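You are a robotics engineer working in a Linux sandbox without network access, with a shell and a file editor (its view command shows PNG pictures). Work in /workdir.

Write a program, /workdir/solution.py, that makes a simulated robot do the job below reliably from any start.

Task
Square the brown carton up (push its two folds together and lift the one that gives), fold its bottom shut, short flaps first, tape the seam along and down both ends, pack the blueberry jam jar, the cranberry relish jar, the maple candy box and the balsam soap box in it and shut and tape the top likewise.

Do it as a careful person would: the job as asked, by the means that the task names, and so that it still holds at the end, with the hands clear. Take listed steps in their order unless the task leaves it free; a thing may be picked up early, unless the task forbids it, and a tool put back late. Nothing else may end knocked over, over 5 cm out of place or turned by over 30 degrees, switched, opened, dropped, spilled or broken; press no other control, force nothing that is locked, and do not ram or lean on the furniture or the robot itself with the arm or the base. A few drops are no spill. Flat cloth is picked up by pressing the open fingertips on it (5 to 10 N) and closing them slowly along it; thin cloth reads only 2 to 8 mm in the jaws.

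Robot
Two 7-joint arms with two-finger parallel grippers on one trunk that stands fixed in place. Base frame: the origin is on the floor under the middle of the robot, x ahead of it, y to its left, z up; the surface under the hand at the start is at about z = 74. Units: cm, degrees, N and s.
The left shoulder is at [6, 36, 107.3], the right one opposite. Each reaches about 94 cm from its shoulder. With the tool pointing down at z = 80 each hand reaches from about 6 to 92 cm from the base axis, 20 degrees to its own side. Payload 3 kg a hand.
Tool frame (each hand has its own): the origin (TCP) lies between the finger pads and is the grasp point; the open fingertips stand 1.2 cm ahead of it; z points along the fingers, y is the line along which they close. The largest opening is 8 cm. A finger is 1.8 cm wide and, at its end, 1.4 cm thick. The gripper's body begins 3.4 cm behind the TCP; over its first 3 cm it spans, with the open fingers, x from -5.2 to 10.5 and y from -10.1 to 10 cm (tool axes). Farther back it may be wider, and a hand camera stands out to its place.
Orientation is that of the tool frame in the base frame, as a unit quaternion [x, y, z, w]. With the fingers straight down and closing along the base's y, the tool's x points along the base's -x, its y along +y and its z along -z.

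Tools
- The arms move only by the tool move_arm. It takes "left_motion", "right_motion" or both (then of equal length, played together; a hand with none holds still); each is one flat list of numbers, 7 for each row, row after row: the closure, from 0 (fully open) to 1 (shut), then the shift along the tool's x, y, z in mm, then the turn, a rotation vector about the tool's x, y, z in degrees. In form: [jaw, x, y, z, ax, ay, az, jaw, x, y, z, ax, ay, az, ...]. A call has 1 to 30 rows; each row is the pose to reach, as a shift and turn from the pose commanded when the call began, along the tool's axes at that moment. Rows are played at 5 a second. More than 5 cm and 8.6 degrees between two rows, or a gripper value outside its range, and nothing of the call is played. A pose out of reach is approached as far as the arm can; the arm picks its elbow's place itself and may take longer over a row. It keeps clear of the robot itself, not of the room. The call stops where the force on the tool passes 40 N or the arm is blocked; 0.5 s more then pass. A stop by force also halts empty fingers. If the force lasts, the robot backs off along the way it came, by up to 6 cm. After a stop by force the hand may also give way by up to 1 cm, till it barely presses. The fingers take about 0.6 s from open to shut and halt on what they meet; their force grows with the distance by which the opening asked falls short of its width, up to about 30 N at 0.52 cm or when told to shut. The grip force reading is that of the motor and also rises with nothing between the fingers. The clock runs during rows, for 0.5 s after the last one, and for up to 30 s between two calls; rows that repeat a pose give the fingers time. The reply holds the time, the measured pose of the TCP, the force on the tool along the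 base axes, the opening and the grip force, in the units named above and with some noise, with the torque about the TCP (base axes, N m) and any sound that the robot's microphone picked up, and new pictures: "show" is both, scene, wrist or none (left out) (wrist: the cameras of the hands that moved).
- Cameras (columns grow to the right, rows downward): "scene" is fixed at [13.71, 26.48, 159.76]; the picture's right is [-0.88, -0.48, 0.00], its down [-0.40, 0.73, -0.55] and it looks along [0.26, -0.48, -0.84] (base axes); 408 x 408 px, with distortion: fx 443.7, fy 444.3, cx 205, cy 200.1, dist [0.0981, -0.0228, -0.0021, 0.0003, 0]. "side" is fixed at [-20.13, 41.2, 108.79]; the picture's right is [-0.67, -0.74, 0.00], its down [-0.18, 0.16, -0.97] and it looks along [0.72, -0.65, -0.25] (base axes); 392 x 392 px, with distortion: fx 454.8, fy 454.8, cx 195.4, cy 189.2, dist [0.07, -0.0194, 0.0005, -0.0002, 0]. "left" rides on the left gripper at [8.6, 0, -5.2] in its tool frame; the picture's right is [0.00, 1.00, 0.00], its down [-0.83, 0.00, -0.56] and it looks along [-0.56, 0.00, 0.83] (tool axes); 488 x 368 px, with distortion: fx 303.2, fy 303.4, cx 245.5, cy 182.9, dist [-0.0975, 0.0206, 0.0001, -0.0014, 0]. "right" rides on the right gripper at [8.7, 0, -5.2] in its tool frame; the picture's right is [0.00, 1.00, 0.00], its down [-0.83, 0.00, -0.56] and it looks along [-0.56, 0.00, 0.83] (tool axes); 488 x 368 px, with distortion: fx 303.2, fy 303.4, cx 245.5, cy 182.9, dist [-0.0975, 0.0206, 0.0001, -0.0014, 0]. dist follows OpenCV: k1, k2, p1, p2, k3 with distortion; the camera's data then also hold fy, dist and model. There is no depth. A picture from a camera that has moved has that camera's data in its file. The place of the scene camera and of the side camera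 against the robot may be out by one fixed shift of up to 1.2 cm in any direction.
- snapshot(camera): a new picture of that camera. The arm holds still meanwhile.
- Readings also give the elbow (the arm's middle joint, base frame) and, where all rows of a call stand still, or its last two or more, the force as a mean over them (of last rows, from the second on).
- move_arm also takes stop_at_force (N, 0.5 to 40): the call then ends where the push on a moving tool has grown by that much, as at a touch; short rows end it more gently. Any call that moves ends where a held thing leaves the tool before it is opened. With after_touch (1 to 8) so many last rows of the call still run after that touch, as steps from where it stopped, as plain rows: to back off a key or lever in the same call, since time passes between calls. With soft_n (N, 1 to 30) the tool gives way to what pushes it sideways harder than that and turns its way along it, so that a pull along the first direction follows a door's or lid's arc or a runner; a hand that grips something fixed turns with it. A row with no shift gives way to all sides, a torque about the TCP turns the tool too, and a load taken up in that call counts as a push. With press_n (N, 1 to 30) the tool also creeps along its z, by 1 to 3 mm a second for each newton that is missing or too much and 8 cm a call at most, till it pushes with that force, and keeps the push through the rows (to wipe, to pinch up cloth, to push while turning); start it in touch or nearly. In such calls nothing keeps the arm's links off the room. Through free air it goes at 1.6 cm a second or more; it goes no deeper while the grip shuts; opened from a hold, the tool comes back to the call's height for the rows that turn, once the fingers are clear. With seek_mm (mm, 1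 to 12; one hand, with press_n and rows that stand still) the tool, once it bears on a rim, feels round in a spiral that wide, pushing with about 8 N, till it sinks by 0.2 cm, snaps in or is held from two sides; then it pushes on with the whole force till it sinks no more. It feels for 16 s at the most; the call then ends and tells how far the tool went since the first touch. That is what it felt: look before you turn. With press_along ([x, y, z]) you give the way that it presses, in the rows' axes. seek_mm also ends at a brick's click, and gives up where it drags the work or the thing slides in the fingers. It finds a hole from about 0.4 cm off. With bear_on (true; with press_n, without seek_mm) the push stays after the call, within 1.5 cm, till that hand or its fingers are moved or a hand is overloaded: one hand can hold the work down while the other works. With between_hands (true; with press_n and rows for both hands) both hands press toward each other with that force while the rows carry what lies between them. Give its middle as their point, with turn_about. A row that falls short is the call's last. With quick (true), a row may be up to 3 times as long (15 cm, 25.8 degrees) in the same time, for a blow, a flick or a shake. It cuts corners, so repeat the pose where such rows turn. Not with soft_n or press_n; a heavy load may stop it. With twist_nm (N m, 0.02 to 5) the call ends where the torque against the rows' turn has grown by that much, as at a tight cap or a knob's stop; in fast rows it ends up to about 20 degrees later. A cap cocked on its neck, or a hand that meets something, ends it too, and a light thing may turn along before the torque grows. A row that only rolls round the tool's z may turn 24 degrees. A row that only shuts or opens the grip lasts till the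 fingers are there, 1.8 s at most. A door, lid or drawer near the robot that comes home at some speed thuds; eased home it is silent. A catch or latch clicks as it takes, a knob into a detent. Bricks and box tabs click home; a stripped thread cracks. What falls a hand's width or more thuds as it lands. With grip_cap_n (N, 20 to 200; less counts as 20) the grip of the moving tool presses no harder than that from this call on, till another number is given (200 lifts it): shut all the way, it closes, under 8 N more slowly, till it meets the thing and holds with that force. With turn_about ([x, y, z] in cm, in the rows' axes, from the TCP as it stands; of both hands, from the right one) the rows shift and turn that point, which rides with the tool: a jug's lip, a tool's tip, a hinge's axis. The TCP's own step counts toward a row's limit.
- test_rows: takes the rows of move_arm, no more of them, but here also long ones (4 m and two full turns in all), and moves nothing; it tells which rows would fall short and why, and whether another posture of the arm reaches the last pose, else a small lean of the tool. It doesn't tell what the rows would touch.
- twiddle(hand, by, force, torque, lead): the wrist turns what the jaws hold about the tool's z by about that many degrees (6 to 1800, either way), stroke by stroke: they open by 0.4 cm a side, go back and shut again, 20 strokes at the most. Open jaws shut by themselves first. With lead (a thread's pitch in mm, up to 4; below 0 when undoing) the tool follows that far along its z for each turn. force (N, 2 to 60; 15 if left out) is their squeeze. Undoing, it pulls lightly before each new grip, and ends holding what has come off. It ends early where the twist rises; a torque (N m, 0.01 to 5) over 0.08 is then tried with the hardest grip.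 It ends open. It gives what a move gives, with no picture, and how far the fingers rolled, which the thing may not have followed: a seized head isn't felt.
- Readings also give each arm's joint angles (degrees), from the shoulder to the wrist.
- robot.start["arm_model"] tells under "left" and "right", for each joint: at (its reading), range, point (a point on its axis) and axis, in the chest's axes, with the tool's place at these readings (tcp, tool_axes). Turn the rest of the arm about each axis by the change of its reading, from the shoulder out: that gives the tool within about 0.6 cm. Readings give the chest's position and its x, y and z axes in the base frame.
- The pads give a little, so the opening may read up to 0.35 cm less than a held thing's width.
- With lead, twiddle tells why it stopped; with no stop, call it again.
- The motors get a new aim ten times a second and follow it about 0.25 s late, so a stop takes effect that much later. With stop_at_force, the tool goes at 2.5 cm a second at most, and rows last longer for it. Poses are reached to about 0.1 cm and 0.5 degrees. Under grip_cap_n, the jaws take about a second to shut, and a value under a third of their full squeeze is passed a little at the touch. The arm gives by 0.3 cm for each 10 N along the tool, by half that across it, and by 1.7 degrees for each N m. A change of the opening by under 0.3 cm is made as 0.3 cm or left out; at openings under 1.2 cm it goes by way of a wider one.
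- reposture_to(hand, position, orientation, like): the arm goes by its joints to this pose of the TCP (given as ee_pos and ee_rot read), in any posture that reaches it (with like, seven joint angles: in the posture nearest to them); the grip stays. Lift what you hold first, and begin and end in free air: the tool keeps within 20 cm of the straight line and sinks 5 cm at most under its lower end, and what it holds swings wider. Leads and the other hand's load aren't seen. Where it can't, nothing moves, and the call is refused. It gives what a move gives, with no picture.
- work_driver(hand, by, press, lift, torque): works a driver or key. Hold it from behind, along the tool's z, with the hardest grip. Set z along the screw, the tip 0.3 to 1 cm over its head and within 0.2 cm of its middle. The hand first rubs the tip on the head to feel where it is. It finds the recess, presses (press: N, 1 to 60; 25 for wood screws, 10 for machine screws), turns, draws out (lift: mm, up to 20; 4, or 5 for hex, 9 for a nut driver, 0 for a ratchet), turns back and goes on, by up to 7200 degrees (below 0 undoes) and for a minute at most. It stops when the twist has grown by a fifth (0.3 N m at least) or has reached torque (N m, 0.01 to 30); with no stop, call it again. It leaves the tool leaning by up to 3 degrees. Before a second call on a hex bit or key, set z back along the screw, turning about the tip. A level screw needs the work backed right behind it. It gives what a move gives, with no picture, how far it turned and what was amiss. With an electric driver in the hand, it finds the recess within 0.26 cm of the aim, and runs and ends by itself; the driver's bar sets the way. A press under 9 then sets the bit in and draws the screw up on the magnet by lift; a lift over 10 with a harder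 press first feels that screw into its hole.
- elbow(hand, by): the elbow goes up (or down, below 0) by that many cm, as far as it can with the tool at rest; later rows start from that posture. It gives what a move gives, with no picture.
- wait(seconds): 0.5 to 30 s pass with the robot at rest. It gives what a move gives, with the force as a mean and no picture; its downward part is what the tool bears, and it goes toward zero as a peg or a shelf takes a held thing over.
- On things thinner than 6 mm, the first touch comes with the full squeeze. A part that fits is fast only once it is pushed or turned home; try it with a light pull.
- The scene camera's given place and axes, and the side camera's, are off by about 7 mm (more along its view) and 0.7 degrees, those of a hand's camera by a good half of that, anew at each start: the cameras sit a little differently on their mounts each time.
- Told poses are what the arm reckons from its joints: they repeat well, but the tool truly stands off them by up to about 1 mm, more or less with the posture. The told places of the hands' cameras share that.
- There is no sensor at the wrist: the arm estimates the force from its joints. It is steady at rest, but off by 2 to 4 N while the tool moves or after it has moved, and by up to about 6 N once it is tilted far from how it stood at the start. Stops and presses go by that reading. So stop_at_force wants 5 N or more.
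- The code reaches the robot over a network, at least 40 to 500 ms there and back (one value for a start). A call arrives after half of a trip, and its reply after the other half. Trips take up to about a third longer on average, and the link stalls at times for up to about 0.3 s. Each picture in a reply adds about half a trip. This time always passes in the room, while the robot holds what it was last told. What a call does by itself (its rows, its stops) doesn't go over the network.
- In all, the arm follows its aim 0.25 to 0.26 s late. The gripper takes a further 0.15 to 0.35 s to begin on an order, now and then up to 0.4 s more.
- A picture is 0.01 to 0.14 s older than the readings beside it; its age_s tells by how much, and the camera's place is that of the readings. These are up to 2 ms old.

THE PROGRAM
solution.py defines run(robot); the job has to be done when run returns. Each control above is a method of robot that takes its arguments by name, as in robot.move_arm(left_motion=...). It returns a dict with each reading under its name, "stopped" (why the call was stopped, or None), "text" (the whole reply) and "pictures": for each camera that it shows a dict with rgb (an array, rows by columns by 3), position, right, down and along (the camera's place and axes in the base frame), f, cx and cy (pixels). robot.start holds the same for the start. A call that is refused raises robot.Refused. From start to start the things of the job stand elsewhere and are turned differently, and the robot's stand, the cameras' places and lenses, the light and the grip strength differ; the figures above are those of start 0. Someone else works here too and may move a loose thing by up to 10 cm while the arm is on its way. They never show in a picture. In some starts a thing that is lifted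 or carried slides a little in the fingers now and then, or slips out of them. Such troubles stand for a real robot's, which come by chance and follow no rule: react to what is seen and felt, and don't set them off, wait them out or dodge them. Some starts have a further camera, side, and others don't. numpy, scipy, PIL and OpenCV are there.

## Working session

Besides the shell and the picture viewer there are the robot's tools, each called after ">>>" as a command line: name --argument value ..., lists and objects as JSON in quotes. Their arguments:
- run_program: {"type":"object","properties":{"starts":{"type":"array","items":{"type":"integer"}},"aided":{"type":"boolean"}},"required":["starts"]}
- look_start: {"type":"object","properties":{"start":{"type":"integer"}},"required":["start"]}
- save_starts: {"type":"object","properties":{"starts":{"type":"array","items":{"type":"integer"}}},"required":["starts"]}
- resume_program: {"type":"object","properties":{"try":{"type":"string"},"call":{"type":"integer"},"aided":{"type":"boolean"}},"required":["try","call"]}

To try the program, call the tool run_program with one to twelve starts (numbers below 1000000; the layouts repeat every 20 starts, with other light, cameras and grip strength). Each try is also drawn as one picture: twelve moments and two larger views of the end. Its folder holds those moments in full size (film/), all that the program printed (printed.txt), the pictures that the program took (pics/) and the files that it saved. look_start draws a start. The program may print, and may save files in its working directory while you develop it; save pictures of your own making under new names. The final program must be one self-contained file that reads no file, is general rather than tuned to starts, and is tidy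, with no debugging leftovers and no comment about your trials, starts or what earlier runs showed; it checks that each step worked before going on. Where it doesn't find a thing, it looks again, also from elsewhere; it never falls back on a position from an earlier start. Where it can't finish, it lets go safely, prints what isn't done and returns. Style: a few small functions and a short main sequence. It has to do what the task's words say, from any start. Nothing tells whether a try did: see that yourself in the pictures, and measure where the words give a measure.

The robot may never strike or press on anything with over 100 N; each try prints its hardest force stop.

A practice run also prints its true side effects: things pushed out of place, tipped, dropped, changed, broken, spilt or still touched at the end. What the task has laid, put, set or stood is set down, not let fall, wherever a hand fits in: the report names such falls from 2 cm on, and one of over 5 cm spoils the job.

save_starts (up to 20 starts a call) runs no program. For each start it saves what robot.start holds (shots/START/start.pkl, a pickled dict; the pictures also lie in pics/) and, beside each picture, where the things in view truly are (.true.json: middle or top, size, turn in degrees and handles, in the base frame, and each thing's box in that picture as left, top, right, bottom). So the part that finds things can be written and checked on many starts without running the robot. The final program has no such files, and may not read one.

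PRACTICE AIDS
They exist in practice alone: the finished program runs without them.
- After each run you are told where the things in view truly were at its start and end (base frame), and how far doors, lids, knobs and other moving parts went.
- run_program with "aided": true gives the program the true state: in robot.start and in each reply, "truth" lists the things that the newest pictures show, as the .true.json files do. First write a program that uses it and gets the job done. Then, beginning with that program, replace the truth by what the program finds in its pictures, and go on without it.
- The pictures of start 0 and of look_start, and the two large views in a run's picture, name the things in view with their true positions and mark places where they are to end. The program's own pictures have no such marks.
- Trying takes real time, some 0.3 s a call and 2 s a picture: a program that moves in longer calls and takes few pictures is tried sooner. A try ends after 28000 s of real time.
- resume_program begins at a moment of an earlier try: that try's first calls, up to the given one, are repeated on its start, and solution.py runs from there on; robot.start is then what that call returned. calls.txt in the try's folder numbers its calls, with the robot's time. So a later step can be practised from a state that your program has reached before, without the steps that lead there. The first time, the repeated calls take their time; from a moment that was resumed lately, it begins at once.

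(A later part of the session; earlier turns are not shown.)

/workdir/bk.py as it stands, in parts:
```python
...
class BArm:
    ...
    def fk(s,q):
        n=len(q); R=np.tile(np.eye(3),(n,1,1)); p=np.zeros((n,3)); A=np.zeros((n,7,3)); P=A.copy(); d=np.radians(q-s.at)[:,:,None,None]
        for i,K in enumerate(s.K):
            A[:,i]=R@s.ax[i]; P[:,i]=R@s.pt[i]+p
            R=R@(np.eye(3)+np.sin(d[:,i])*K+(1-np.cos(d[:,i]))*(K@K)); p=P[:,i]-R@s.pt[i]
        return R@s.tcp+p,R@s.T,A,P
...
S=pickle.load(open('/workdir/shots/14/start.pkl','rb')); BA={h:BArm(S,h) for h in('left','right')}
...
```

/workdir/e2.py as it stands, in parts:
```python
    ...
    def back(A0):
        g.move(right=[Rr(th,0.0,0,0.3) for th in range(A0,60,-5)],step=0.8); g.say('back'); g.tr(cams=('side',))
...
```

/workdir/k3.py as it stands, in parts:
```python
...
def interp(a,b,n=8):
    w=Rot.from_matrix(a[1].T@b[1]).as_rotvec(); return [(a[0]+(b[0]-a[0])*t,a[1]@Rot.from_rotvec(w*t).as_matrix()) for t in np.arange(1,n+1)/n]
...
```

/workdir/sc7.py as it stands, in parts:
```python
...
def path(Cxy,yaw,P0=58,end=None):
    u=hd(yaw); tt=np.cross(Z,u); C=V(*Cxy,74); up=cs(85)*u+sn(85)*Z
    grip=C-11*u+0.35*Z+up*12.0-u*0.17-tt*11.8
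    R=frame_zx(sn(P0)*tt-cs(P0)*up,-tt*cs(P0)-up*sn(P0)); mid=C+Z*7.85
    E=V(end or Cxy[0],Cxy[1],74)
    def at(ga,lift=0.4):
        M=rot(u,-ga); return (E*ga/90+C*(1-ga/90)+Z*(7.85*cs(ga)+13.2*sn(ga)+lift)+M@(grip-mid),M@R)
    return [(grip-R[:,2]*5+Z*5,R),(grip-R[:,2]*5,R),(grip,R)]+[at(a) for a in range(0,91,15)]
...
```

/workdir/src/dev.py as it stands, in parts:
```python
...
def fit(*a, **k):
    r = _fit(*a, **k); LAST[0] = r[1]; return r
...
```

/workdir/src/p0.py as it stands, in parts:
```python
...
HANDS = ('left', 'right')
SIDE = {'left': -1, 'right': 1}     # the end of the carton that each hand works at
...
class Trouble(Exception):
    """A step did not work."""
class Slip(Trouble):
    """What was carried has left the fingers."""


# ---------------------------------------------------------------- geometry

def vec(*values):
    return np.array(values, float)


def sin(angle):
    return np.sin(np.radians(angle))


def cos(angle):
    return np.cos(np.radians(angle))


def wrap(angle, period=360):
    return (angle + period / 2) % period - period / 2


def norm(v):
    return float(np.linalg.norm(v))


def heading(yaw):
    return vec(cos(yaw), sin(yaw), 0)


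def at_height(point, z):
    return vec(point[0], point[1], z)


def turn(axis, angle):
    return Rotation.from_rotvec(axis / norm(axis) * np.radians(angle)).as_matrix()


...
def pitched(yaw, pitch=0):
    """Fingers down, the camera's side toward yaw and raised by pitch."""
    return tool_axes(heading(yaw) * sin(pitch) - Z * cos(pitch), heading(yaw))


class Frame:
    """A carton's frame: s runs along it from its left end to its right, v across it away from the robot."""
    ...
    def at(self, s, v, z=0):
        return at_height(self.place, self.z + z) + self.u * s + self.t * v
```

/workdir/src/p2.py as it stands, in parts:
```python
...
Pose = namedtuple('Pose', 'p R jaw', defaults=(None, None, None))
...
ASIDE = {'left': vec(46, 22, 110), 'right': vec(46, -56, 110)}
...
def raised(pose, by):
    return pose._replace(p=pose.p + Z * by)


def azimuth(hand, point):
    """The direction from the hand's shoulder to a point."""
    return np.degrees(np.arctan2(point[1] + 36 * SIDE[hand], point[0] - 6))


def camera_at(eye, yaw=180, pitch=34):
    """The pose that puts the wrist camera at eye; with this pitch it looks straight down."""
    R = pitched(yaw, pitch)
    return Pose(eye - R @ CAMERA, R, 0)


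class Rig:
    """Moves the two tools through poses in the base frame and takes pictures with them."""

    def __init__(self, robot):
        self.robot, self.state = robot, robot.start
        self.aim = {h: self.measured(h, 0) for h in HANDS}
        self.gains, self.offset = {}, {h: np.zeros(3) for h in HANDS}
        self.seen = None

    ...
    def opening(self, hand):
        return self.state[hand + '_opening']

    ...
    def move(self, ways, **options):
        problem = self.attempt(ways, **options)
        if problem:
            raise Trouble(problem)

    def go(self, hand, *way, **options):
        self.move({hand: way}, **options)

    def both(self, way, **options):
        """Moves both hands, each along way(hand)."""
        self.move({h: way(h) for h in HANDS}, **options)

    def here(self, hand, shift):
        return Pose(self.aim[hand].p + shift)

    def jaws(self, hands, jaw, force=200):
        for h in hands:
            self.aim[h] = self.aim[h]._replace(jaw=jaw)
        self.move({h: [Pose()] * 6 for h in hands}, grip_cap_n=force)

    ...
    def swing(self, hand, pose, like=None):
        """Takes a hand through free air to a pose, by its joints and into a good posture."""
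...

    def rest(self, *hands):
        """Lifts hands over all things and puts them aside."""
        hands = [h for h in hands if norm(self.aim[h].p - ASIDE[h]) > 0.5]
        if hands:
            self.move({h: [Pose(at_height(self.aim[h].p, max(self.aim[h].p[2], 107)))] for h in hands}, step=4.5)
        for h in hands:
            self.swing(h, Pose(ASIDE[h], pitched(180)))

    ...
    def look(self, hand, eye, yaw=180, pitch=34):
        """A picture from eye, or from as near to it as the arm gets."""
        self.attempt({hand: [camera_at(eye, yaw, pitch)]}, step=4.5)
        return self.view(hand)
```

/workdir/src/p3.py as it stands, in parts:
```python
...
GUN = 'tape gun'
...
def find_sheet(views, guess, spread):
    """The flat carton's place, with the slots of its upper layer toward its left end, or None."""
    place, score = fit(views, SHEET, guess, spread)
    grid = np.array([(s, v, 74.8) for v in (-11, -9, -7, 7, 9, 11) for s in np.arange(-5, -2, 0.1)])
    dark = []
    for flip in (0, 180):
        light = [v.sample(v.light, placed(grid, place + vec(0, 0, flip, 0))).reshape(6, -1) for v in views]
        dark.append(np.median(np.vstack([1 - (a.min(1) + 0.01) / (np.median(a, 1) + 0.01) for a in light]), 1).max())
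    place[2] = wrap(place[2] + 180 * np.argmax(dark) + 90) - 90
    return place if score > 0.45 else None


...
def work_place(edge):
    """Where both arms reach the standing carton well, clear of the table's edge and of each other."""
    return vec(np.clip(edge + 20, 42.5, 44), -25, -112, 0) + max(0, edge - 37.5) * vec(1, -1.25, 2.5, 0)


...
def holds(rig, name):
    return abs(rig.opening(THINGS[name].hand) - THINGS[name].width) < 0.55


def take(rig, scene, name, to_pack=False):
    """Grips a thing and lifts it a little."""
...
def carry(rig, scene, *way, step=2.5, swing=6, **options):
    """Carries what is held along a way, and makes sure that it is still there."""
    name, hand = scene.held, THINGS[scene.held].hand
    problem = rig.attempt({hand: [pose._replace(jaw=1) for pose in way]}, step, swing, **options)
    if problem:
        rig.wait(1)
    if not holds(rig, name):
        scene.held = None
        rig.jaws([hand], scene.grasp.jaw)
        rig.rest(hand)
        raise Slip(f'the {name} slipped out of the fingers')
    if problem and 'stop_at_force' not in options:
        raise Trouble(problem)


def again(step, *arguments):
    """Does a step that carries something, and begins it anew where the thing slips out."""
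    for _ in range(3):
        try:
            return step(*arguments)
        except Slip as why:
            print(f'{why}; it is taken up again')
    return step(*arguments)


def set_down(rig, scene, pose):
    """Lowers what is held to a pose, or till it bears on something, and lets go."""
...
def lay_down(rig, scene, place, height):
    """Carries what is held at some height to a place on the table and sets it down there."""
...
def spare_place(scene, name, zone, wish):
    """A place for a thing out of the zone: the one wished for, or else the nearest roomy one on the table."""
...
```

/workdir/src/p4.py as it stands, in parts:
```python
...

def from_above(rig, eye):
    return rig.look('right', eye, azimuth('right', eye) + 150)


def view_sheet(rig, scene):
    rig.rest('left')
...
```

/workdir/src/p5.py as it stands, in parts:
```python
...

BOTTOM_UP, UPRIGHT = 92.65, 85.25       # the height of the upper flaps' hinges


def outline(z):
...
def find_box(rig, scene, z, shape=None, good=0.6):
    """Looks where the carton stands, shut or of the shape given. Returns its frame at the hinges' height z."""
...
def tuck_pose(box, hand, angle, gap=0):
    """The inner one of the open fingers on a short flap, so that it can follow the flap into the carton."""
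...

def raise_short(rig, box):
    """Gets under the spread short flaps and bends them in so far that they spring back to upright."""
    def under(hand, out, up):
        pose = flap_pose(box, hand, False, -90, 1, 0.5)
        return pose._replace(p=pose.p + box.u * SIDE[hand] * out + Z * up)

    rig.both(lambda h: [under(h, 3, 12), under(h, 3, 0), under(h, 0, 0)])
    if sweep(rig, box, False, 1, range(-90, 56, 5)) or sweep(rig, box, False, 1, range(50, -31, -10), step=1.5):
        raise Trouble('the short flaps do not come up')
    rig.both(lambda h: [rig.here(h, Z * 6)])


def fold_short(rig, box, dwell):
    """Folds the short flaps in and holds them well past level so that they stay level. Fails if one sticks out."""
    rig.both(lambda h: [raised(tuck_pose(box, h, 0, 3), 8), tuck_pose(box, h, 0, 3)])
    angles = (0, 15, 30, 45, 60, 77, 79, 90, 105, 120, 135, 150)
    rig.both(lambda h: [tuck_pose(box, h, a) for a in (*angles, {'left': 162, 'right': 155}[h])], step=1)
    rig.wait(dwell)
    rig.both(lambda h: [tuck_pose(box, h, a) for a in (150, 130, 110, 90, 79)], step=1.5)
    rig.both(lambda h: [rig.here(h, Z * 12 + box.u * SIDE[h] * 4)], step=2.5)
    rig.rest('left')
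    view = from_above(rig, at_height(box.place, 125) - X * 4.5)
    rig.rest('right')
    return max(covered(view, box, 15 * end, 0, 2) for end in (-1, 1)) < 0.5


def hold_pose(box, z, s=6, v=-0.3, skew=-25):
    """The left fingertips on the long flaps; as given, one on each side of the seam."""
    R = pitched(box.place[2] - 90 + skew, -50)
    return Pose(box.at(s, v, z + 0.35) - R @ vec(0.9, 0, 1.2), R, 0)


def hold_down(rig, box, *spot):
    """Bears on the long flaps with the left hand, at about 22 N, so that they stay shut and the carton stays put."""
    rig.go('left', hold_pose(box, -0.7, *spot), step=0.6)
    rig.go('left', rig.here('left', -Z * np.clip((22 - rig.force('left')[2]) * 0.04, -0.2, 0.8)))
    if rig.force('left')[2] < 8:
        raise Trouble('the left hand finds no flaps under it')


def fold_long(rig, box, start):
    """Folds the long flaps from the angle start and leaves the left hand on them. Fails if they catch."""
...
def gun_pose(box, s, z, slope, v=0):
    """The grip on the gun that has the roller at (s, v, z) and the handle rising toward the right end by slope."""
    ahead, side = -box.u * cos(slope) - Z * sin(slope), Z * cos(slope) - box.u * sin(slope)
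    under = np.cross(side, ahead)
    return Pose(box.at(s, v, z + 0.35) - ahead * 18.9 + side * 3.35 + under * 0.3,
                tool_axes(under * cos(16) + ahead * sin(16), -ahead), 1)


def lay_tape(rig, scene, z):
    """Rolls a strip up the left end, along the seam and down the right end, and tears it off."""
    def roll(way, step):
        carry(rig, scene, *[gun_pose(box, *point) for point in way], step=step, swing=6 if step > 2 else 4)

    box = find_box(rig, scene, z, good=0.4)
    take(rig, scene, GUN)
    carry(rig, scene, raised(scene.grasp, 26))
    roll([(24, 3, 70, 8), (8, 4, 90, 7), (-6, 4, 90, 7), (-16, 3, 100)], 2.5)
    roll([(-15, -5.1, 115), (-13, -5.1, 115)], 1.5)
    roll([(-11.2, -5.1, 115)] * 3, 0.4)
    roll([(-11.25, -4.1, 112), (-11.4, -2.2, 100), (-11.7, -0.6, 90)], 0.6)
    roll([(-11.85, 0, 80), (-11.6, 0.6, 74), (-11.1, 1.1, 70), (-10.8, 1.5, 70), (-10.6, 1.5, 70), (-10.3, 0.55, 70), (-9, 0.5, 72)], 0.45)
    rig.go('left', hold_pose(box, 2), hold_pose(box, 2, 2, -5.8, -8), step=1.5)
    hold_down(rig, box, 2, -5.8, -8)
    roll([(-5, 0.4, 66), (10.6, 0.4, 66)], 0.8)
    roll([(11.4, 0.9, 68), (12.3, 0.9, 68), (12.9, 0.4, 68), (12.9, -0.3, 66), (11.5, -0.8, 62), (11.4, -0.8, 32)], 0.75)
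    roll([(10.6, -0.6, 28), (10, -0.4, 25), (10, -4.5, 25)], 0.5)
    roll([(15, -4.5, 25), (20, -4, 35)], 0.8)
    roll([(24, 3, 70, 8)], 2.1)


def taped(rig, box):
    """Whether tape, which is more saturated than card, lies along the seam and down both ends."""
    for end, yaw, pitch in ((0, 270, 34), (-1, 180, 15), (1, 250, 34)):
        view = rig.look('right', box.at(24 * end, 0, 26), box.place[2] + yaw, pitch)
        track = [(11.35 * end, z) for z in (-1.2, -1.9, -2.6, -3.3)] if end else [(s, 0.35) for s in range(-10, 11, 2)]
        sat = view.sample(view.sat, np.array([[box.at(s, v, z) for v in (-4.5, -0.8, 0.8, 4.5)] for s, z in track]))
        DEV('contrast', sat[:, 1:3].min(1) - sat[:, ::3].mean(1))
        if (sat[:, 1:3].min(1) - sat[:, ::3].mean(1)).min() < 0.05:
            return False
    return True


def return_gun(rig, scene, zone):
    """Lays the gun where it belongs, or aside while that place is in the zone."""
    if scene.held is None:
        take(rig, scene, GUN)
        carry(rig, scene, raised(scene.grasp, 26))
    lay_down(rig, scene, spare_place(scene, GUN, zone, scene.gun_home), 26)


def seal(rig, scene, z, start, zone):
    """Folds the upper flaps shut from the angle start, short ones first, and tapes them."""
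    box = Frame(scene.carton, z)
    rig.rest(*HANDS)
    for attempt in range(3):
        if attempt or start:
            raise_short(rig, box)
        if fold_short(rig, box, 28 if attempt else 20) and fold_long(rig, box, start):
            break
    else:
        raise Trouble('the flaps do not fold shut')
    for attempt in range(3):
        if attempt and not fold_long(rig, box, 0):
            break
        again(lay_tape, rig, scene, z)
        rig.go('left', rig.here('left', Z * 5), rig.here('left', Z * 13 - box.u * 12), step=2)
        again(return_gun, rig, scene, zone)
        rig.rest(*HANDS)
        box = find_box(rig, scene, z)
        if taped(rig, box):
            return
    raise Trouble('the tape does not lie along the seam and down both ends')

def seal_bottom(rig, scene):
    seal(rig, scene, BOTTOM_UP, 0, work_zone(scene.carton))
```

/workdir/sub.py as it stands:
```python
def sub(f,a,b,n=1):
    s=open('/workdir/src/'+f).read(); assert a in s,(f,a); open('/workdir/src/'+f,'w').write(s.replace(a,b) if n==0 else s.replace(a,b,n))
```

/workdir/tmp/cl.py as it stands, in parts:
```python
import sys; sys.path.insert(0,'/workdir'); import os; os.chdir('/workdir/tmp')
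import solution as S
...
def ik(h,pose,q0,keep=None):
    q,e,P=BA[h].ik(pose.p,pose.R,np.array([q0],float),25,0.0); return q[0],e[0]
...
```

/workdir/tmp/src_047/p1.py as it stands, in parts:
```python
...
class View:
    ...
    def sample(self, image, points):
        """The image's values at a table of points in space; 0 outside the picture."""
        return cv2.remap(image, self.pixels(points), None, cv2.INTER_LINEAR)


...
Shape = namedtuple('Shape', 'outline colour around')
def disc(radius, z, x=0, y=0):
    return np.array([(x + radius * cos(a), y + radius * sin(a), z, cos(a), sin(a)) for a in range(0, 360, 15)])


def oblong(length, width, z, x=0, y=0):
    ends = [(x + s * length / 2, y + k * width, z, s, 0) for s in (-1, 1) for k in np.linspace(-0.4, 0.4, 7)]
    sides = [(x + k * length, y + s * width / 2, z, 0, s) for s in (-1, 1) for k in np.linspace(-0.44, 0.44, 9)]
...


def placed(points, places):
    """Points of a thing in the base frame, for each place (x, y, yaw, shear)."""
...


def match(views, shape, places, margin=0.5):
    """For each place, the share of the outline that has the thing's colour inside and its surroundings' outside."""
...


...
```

```bash
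cd /workdir
cp -r src src_054 && cat sub.py && cat > tmp/ed1.py <<'E'
import sys; sys.path.insert(0,'/workdir')
from sub import sub
# --- rest tolerant
sub('p2.py','''        hands = [h for h in hands if norm(self.aim[h].p - ASIDE[h]) > 0.5]
        if hands:
            self.move({h: [Pose(at_height(self.aim[h].p, max(self.aim[h].p[2], 107)))] for h in hands}, step=4.5)
        for h in hands:
''','''        hands = [h for h in hands if not self.resting(h)]
        lifts = {h: [Pose(at_height(self.aim[h].p, max(self.aim[h].p[2], 107)))] for h in hands}
        problem = lifts and self.attempt(lifts, step=4.5)
        if problem and min(self.aim[h].p[2] for h in hands) < 103:
            raise Trouble(problem)
        for h in hands:
''')
sub('p2.py','''    def rest(self, *hands):''','''    def resting(self, hand):
        return norm(self.aim[hand].p - ASIDE[hand]) < 0.5

    def rest(self, *hands):''')
sub('p3.py','''    return vec(np.clip(edge + 20, 42.5, 44), -25, -112, 0) + max(0, edge - 37.5) * vec(1, -1.25, 2.5, 0)''','''    return vec(42.3, -25, -111, 0) + max(0, edge - 36.8) * vec(1, -1, -1.4, 0)''')
sub('p3.py','''    return place if score > 0.45 else None''','''    return place if score > 0.4 else None''')
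sub('p3.py','''        raise Slip(f'the {name} slipped out of the fingers')''','''        raise Slip(name)''')
sub('p0.py','''    """What was carried has left the fingers."""
''','''    """What was carried has left the fingers."""

    def __init__(self, name):
        super().__init__(f'the {name} slipped out of the fingers')
        self.name = name
''')
sub('p3.py','''def again(step, *arguments):
    """Does a step that carries something, and begins it anew where the thing slips out."""
    for _ in range(3):
        try:
            return step(*arguments)
        except Slip as why:
            print(f'{why}; it is taken up again')
    return step(*arguments)


''','')
sub('p4.py','''def from_above(rig, eye):
    return rig.look('right', eye, azimuth('right', eye) + 150)


''','')
sub('p2.py','''class Rig:''','''def from_above(rig, eye):
    return rig.look('right', eye, azimuth('right', eye) + 150)


class Rig:''')
open('/workdir/src/p3.py','a').write('''

# ---------------------------------------------------------------- after a slip

HANDLE = Shape(oblong(12, 2.6, 77.5), 'red', 'not red')
HUB = Shape(disc(3.6, 79.7, 12.45, 2.7), 'red', 'not red')      # in the handle's frame


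def find_handle(rig):
    """The place of the fallen gun's handle, heading for the roll, and whether the roll's hub faces up."""
    for eye in (vec(40, -62, 124), vec(54, -44, 126), vec(52, -8, 126), vec(36, -34, 128), vec(36, -4, 126)):
        place, score = fit([from_above(rig, eye)], HANDLE, vec(*eye[:2], 0, 0), vec(28, 28, 90, 0), slack=1.6)
        if score > 0.55:
            ahead = azimuth('right', place) + 150
            view = rig.look('right', at_height(place, 118), ahead + wrap(place[2] + 90 - ahead, 180))
            place, score = fit([view], HANDLE, place, vec(6, 6, 25, 0), slack=1.6)
            if score > 0.7:
                patch = np.array([(x, y, 78) for x in range(8, 19) for y in range(-8, 9)])
                tape = view.sample(view.sat * view.masks['warm'], placed(patch, [place, place + vec(0, 0, 180, 0)]))
                place[2] += 180 * (tape > 0.62).sum(1).argmax()
                return place, match([view], HUB, place, 1.2)[0] > 0.6
    raise Trouble(f'the {GUN} is not in sight')


def lay_from_hanging(rig, place, hub_up):
    """Swings the gun, which hangs from the end of its handle, past plumb and lowers it with its hub up."""
    side, u = 1 if hub_up else -1, heading(place[2])
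    yaw, end = place[2] + 90 + 90 * side, Frame(place, 76.6).at(-10.5, -1.8)
    rig.swing('right', Pose(at_height(end + u * 12, 126), pitched(yaw)))
    rig.go('right', Pose(end + u * 12 + Z * 33, pitched(yaw, 30 * side)), Pose(R=pitched(yaw, -15 * side)), swing=5)
    rig.go('right', *[Pose(end + u * 18 * (1 - cos(a)) + Z * 29.5 * sin(a), pitched(yaw, -a / 5 * side))
                      for a in (70, 55, 30, 10, 0)], step=1.2)


def right_gun(rig, scene):
    """Lays the fallen gun, hub up, where it was taken from."""
    for _ in range(5):
        place, hub_up = find_handle(rig)
        u = heading(place[2])
        grasp = Pose(at_height(place, 76.4) - u * 3.8, pitched(place[2] + 180, 10), 0.3)
        rig.swing('right', raised(grasp, 26))
        if not (rig.attempt({'right': [raised(grasp, 7)]}) or rig.attempt({'right': [grasp]}, step=1, stop_at_force=14)):
            rig.jaws(['right'], 1, 20)
        if 2.8 < rig.opening('right') < 3.8:        # it stands on its edge, and is tipped over first
            roll = 50 * np.sign(sin(azimuth('right', place) - place[2] + 180))
            rig.attempt({'right': [Pose(grasp.p + Z * 4.5, turn(u, roll) @ grasp.R)]}, step=1, swing=5)
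        elif holds(rig, GUN):
            rig.attempt({'right': [Pose(grasp.p + u * out + Z * up) for out, up in ((2, 16), (7, 27), (10, 50))]}, step=2.5)
            with suppress(Trouble):
                if holds(rig, GUN):
                    lay_from_hanging(rig, scene.places[GUN], hub_up)
        laid = holds(rig, GUN) and rig.aim['right'].p[2] < 78
        rig.jaws(['right'], 0.3)
        rig.rest('right')
        if laid:
            return
    raise Trouble(f'the {GUN} does not come to lie on its side plate')


def again(step, rig, scene, *arguments):
    """Does a step that carries something, and begins it anew where the thing slips out."""
    for _ in range(3):
        try:
            return step(rig, scene, *arguments)
        except Slip as slip:
            print(f'{slip}; it is taken up again')
            rig.rest(*HANDS)
            if slip.name == GUN:
                right_gun(rig, scene)
    return step(rig, scene, *arguments)
''')
# --- raising the short flaps
s=open('/workdir/src/p5.py').read()
a=s.index('def raise_short'); b=s.index('def fold_short')
s=s[:a]+'''def lift_pose(box, hand, angle, gap=0):
    """Fingers that reach in from the end under a short flap, and stay behind it as it comes up to angle."""
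    outward = SIDE[hand] * box.u
    R = turn(box.u, -12 * (hand == 'right')) @ pitched(box.place[2] + 180, 50 * SIDE[hand])
    along, normal = Z * cos(angle) - outward * sin(angle), Z * sin(angle) + outward * cos(angle)
    tips = box.at(11 * SIDE[hand], 0, -0.35) + along * 5.5 + normal * np.interp(angle, (-90, -70, -45), (3.4, 2, 1.25))
    return Pose(tips + outward * gap - R[:, 2] * 1.2, R, 1)


def raise_short(rig, box):
    """Gets under the spread short flaps and bends them in so far that they spring back to upright."""
    rig.both(lambda h: [raised(lift_pose(box, h, -90, 4), 12), lift_pose(box, h, -90, 4)])
    rig.both(lambda h: [lift_pose(box, h, a) for a in range(-90, 51, 10)], step=1.2)
    rig.both(lambda h: [lift_pose(box, h, 20), lift_pose(box, h, 0, 2), raised(lift_pose(box, h, 0, 4), 6)], step=1.5)


'''+s[b:]
a=s.index('def lay_tape'); b=s.index('def taped')
s=s[:a]+'''def lay_tape(rig, scene, z):
    """Rolls a strip up the left end, along the seam and down the right end, and tears it off.

    On the ends the push has to keep growing, since the gun yields in the jaws and does not spring back.
    """
    def roll(way, step):
        carry(rig, scene, *[gun_pose(box, *point) for point in way], step=step, swing=6 if step > 2 else 4)

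    if rig.resting('left') and not fold_long(rig, find_box(rig, scene, z, good=0.4), 0):
        raise Trouble('the long flaps do not fold shut')
    box = find_box(rig, scene, z, good=0.4)
    rig.swing('right', camera_at(at_height(scene.places[GUN], 112), 90), ELBOW_OUT)
    take(rig, scene, GUN)
    carry(rig, scene, raised(scene.grasp, 10))
    roll([(24, 3, 70, 8), (8, 4, 90, 7), (-6, 4, 90, 7), (-15, 3, 100)], 2.5)
    roll([(-14.5, -1, 108), (-13.5, -5.1, 115)], 1.5)
    roll([(-11.5, -5.1, 115)] * 3, 0.4)
    roll([(-11.35, -3.5, 112), (-11.2, -2, 105), (-11, -0.7, 95)], 0.6)
    roll([(-11, 0, 85), (-11, 0.6, 76), (-10.8, 1.1, 70), (-10.5, 1.5, 70), (-10.1, 1.5, 70), (-9.8, 0.55, 70), (-9, 0.5, 72)], 0.45)
    rig.go('left', hold_pose(box, 2), hold_pose(box, 2, 2, -5.8, -12), step=1.5)
    hold_down(rig, box, 2, -5.8, -12)
    roll([(-5, 0.4, 66), (10.6, 0.4, 66)], 0.8)
    roll([(11.4, 0.9, 68), (12.3, 0.9, 68), (12.9, 0.4, 68), (12.9, -0.3, 66), (11.5, -0.8, 62), (11.4, -0.8, 32)], 0.75)
    roll([(10.6, -0.6, 28), (10, -0.4, 25), (10, -4.5, 25)], 0.5)
    roll([(15, -4.5, 25), (20, -4, 35)], 0.8)
    rig.go('left', rig.here('left', Z * 5), rig.here('left', Z * 13 - box.u * 12), step=2)


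'''+s[b:]
a=s.index('def return_gun'); b=s.index('def seal_bottom')
s=s[:a]+'''def return_gun(rig, scene, zone):
    """Lays the gun where it belongs, or aside while that place is in the zone."""
    if scene.held is None:
        take(rig, scene, GUN)
        carry(rig, scene, raised(scene.grasp, 7.5))
    lay_down(rig, scene, spare_place(scene, GUN, zone, scene.gun_home), 10)


def seal(rig, scene, z, start, zone):
    """Folds the upper flaps shut from the angle start, short ones first, and tapes them."""
    box = Frame(scene.carton, z)
    rig.rest(*HANDS)
    for attempt in range(3):
        if attempt or start:
            raise_short(rig, box)
        if fold_short(rig, box, 28 if attempt else 20) and fold_long(rig, box, start):
            break
    else:
        raise Trouble('the flaps do not fold shut')
    for _ in range(3):
        again(lay_tape, rig, scene, z)
        again(return_gun, rig, scene, zone)
        rig.rest(*HANDS)
        if taped(rig, find_box(rig, scene, z)):
            return
    raise Trouble('the tape does not lie along the seam and down both ends')


'''+s[b:]
s=s.replace("(-1, 180, 15)","(-1, 195, 15)")
s=s.replace('''BOTTOM_UP, UPRIGHT = 92.65, 85.25       # the height of the upper flaps' hinges
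''','''BOTTOM_UP, UPRIGHT = 92.65, 85.25       # the height of the upper flaps' hinges
ELBOW_OUT = (-55, 10, 35, 115, 0, 70, 50)       # keeps the right arm off the left hand while taping
''')
open('/workdir/src/p5.py','w').write(s)
E
python3 tmp/ed1.py && ./mkd.sh && cat > tmp/k1.py <<'E'
from cl import *
def mg(h,q): return np.minimum(q-BA[h].lo,BA[h].hi-q).min().round()
for pl in ((42.3,-24,-111),(47,-24,-117)):
  box=S.Frame(S.vec(*pl,0),85.25)
  for h,q in (('left',[21,-23,-2,138,-1,65,20]),('right',[-1,-20,-24,134,-9,65,-20])):
    a=S.Pose(S.ASIDE[h],S.pitched(180),0); 
    class R: aim={h:a}
    way=[S.raised(S.lift_pose(box,h,-90,4),12),S.lift_pose(box,h,-90,4),S.lift_pose(box,h,-90),S.lift_pose(box,h,0),S.lift_pose(box,h,50),S.raised(S.lift_pose(box,h,0,4),6),S.raised(S.tuck_pose(box,h,0,3),8),S.tuck_pose(box,h,160)]
    for w in way:
        rows=S.Rig.rows(R,{h:[w]},3.5,8)[h]
        for r in rows: q,e=ik(h,r,q)
        R.aim={h:w}; P=BA[h].fk(q[None])[3][0]; print(h,w.p.round(),q.round(),mg(h,q),e.round(1),'wrist',P[4].round())
E
cd tmp; python3 k1.py
```

```text
def sub(f,a,b,n=1):
    s=open('/workdir/src/'+f).read(); assert a in s,(f,a); open('/workdir/src/'+f,'w').write(s.replace(a,b) if n==0 else s.replace(a,b,n))
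python3.13: can't open file '/workdir/tmp/k1.py': [Errno 2] No such file or directory
```

```bash
cd /workdir; wc -l src/p*.py; cat src/p0.py src/p1.py
```

```text
   92 src/p0.py
   96 src/p1.py
  146 src/p2.py
  341 src/p3.py
  208 src/p4.py
  198 src/p5.py
  126 src/p6.py
   40 src/p7.py
 1247 total
"""Sets a flat carton up, tapes its bottom, packs four goods in it and tapes its top.

Units are cm, degrees and N, in the robot's base frame.
"""
from collections import namedtuple
from contextlib import suppress
from itertools import zip_longest

import cv2
import numpy as np
from scipy import ndimage
from scipy.spatial.transform import Rotation

X, Y, Z = np.eye(3)
HANDS = ('left', 'right')
SIDE = {'left': -1, 'right': 1}     # the end of the carton that each hand works at
TABLE = 74.0


class Trouble(Exception):
    """A step did not work."""


class Slip(Trouble):
    """What was carried has left the fingers."""

    def __init__(self, name):
        super().__init__(f'the {name} slipped out of the fingers')
        self.name = name


# ---------------------------------------------------------------- geometry

def vec(*values):
    return np.array(values, float)


def sin(angle):
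    return np.sin(np.radians(angle))


def cos(angle):
    return np.cos(np.radians(angle))


def wrap(angle, period=360):
    return (angle + period / 2) % period - period / 2


def norm(v):
    return float(np.linalg.norm(v))


def heading(yaw):
    return vec(cos(yaw), sin(yaw), 0)


def at_height(point, z):
    return vec(point[0], point[1], z)


def turn(axis, angle):
    return Rotation.from_rotvec(axis / norm(axis) * np.radians(angle)).as_matrix()


def rotvec(R):
    return np.degrees(Rotation.from_matrix(R).as_rotvec())


def tool_axes(z, x):
    """The orientation with the fingers along z and the camera's side toward x."""
    z = z / norm(z)
    y = np.cross(z, x)
    y /= norm(y)
    return np.column_stack([np.cross(y, z), y, z])


def pitched(yaw, pitch=0):
    """Fingers down, the camera's side toward yaw and raised by pitch."""
    return tool_axes(heading(yaw) * sin(pitch) - Z * cos(pitch), heading(yaw))


class Frame:
    """A carton's frame: s runs along it from its left end to its right, v across it away from the robot."""

    def __init__(self, place, z):
        self.place, self.z = place, z
        self.u, self.t = heading(place[2]), heading(place[2] + 90)

    def at(self, s, v, z=0):
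        return at_height(self.place, self.z + z) + self.u * s + self.t * v


# ---------------------------------------------------------------- vision

class View:
    """A picture with its camera and its colour masks."""

    def __init__(self, picture, gains, offset):
        self.axes = np.column_stack([picture[k] for k in ('right', 'down', 'along')])
        self.eye = vec(*picture['position']) + self.axes @ offset
        self.focal = vec(picture['f'], picture['fy'])
        self.middle = vec(picture['cx'], picture['cy'])
        self.dist = vec(*picture['dist'])
        rgb = cv2.GaussianBlur((picture['rgb'] * gains / 255).astype(np.float32), (0, 0), 0.8)
        hue, sat, light = cv2.split(cv2.cvtColor(rgb, cv2.COLOR_RGB2HSV))
        hue, self.sat, self.light = (hue + 60) % 360 - 60, sat, light
        masks = {'warm': (hue > 11) & (hue < 80) & (sat > 0.05),
                 'red': (hue > -35) & (hue < 14) & (sat > 0.22),
                 'green': (hue > 65) & (hue < 182) & (sat > 0.1)}
        masks = {k: cv2.morphologyEx(m.astype(np.float32), cv2.MORPH_CLOSE, np.ones((5, 5)))
                 for k, m in masks.items()}
        masks.update({'not ' + k: 1 - m for k, m in masks.items()})
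        masks['table'] = ((hue > 178) & (hue < 280) & (sat > 0.06) & (light > 0.12)).astype(np.float32)
        rows, columns = np.indices(hue.shape)
        fingers = (rows - self.middle[1] > 0.2 * self.focal[1]) & (abs(columns - self.middle[0]) > 0.3 * self.focal[0])
        masks['bare'] = masks['table'] * ~fingers
        self.masks = {k: cv2.GaussianBlur(m, (0, 0), 1.5) for k, m in masks.items()}

    def pixels(self, points):
        local = (points - self.eye) @ self.axes
        flat = np.clip(local[..., :2] / np.maximum(local[..., 2:], 1e-3), -1.5, 1.5)
        x, y = flat[..., 0], flat[..., 1]
        k1, k2, p1, p2, k3 = self.dist
        r = x * x + y * y
        gain = 1 + r * (k1 + r * (k2 + r * k3))
        bent = np.stack([x * gain + 2 * p1 * x * y + p2 * (r + 2 * x * x),
                         y * gain + 2 * p2 * x * y + p1 * (r + 2 * y * y)], -1)
        return (bent * self.focal + self.middle).astype(np.float32)

    def sample(self, image, points):
        """The image's values at a table of points in space; 0 outside the picture."""
        return cv2.remap(image, self.pixels(points), None, cv2.INTER_LINEAR)


def white_balance(picture):
    """Colour gains that take most of a camera's cast out, judged by the blue table top."""
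    rgb = cv2.blur(picture['rgb'], (5, 5)).reshape(-1, 3) + 1.0
    rgb = rgb[rgb.max(1) > 60]
    blue = rgb[:, 2] / rgb[:, 0]
    table = np.median(rgb[blue > np.quantile(blue, 0.7)], 0)
    return (vec(0.8, 1, 1.22) * table[1] / table) ** 0.6


# An outline has rows of x, y, z and the outward normal's x, y, in the thing's own frame.
Shape = namedtuple('Shape', 'outline colour around')


def disc(radius, z, x=0, y=0):
    return np.array([(x + radius * cos(a), y + radius * sin(a), z, cos(a), sin(a)) for a in range(0, 360, 15)])


def oblong(length, width, z, x=0, y=0):
    ends = [(x + s * length / 2, y + k * width, z, s, 0) for s in (-1, 1) for k in np.linspace(-0.4, 0.4, 7)]
    sides = [(x + k * length, y + s * width / 2, z, 0, s) for s in (-1, 1) for k in np.linspace(-0.44, 0.44, 9)]
    return np.array(ends + sides)


def placed(points, places):
    """Points of a thing in the base frame, for each place (x, y, yaw, shear)."""
    x, y, yaw, shear = np.atleast_2d(places).T[:, :, None]
    u = np.stack([cos(yaw), sin(yaw), 0 * yaw], -1)
    v = np.stack([-sin(yaw + shear), cos(yaw + shear), 0 * yaw], -1)
    return np.stack([x, y, 0 * x], -1) + u * points[:, :1] + v * points[:, 1:2] + Z * points[:, 2:3]


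def match(views, shape, places, margin=0.5):
    """For each place, the share of the outline that has the thing's colour inside and its surroundings' outside."""
    points, step = shape.outline[:, :3], np.c_[shape.outline[:, 3:], np.zeros(len(shape.outline))] * margin
    inside, outside = placed(points - step, places), placed(points + step, places)
    seen = [v.sample(v.masks[shape.colour], inside) * v.sample(v.masks[shape.around], outside) for v in views]
    return np.max(seen, 0).mean(1)


def fit(views, shape, guess, spread, taken=(), slack=0.5):
    """The place within about spread of guess, and off the taken points, that matches best, and its match."""
    random = np.random.default_rng(0)
    size = np.abs(shape.outline[:, :2]).max()
    places = guess + random.uniform(-1, 1, (12000, 4)) * spread
    for margin in np.geomspace(min(size / 2, 3), slack / 2, 10):
        score = match(views, shape, places, margin)
        for point in taken:
            score[np.hypot(*(places[:, :2] - point[:2]).T) < 4.5] = 0
        best = places[np.argsort(-score)[:40]]
        scatter = np.minimum(spread, vec(1, 1, 60 / size, 60 / size) * margin)
        places = best.repeat(25, 0) + random.normal(size=(1000, 4)) * scatter * random.random((1000, 1)) ** 2
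    return best[0], match(views, shape, best[0], slack)[0]
```

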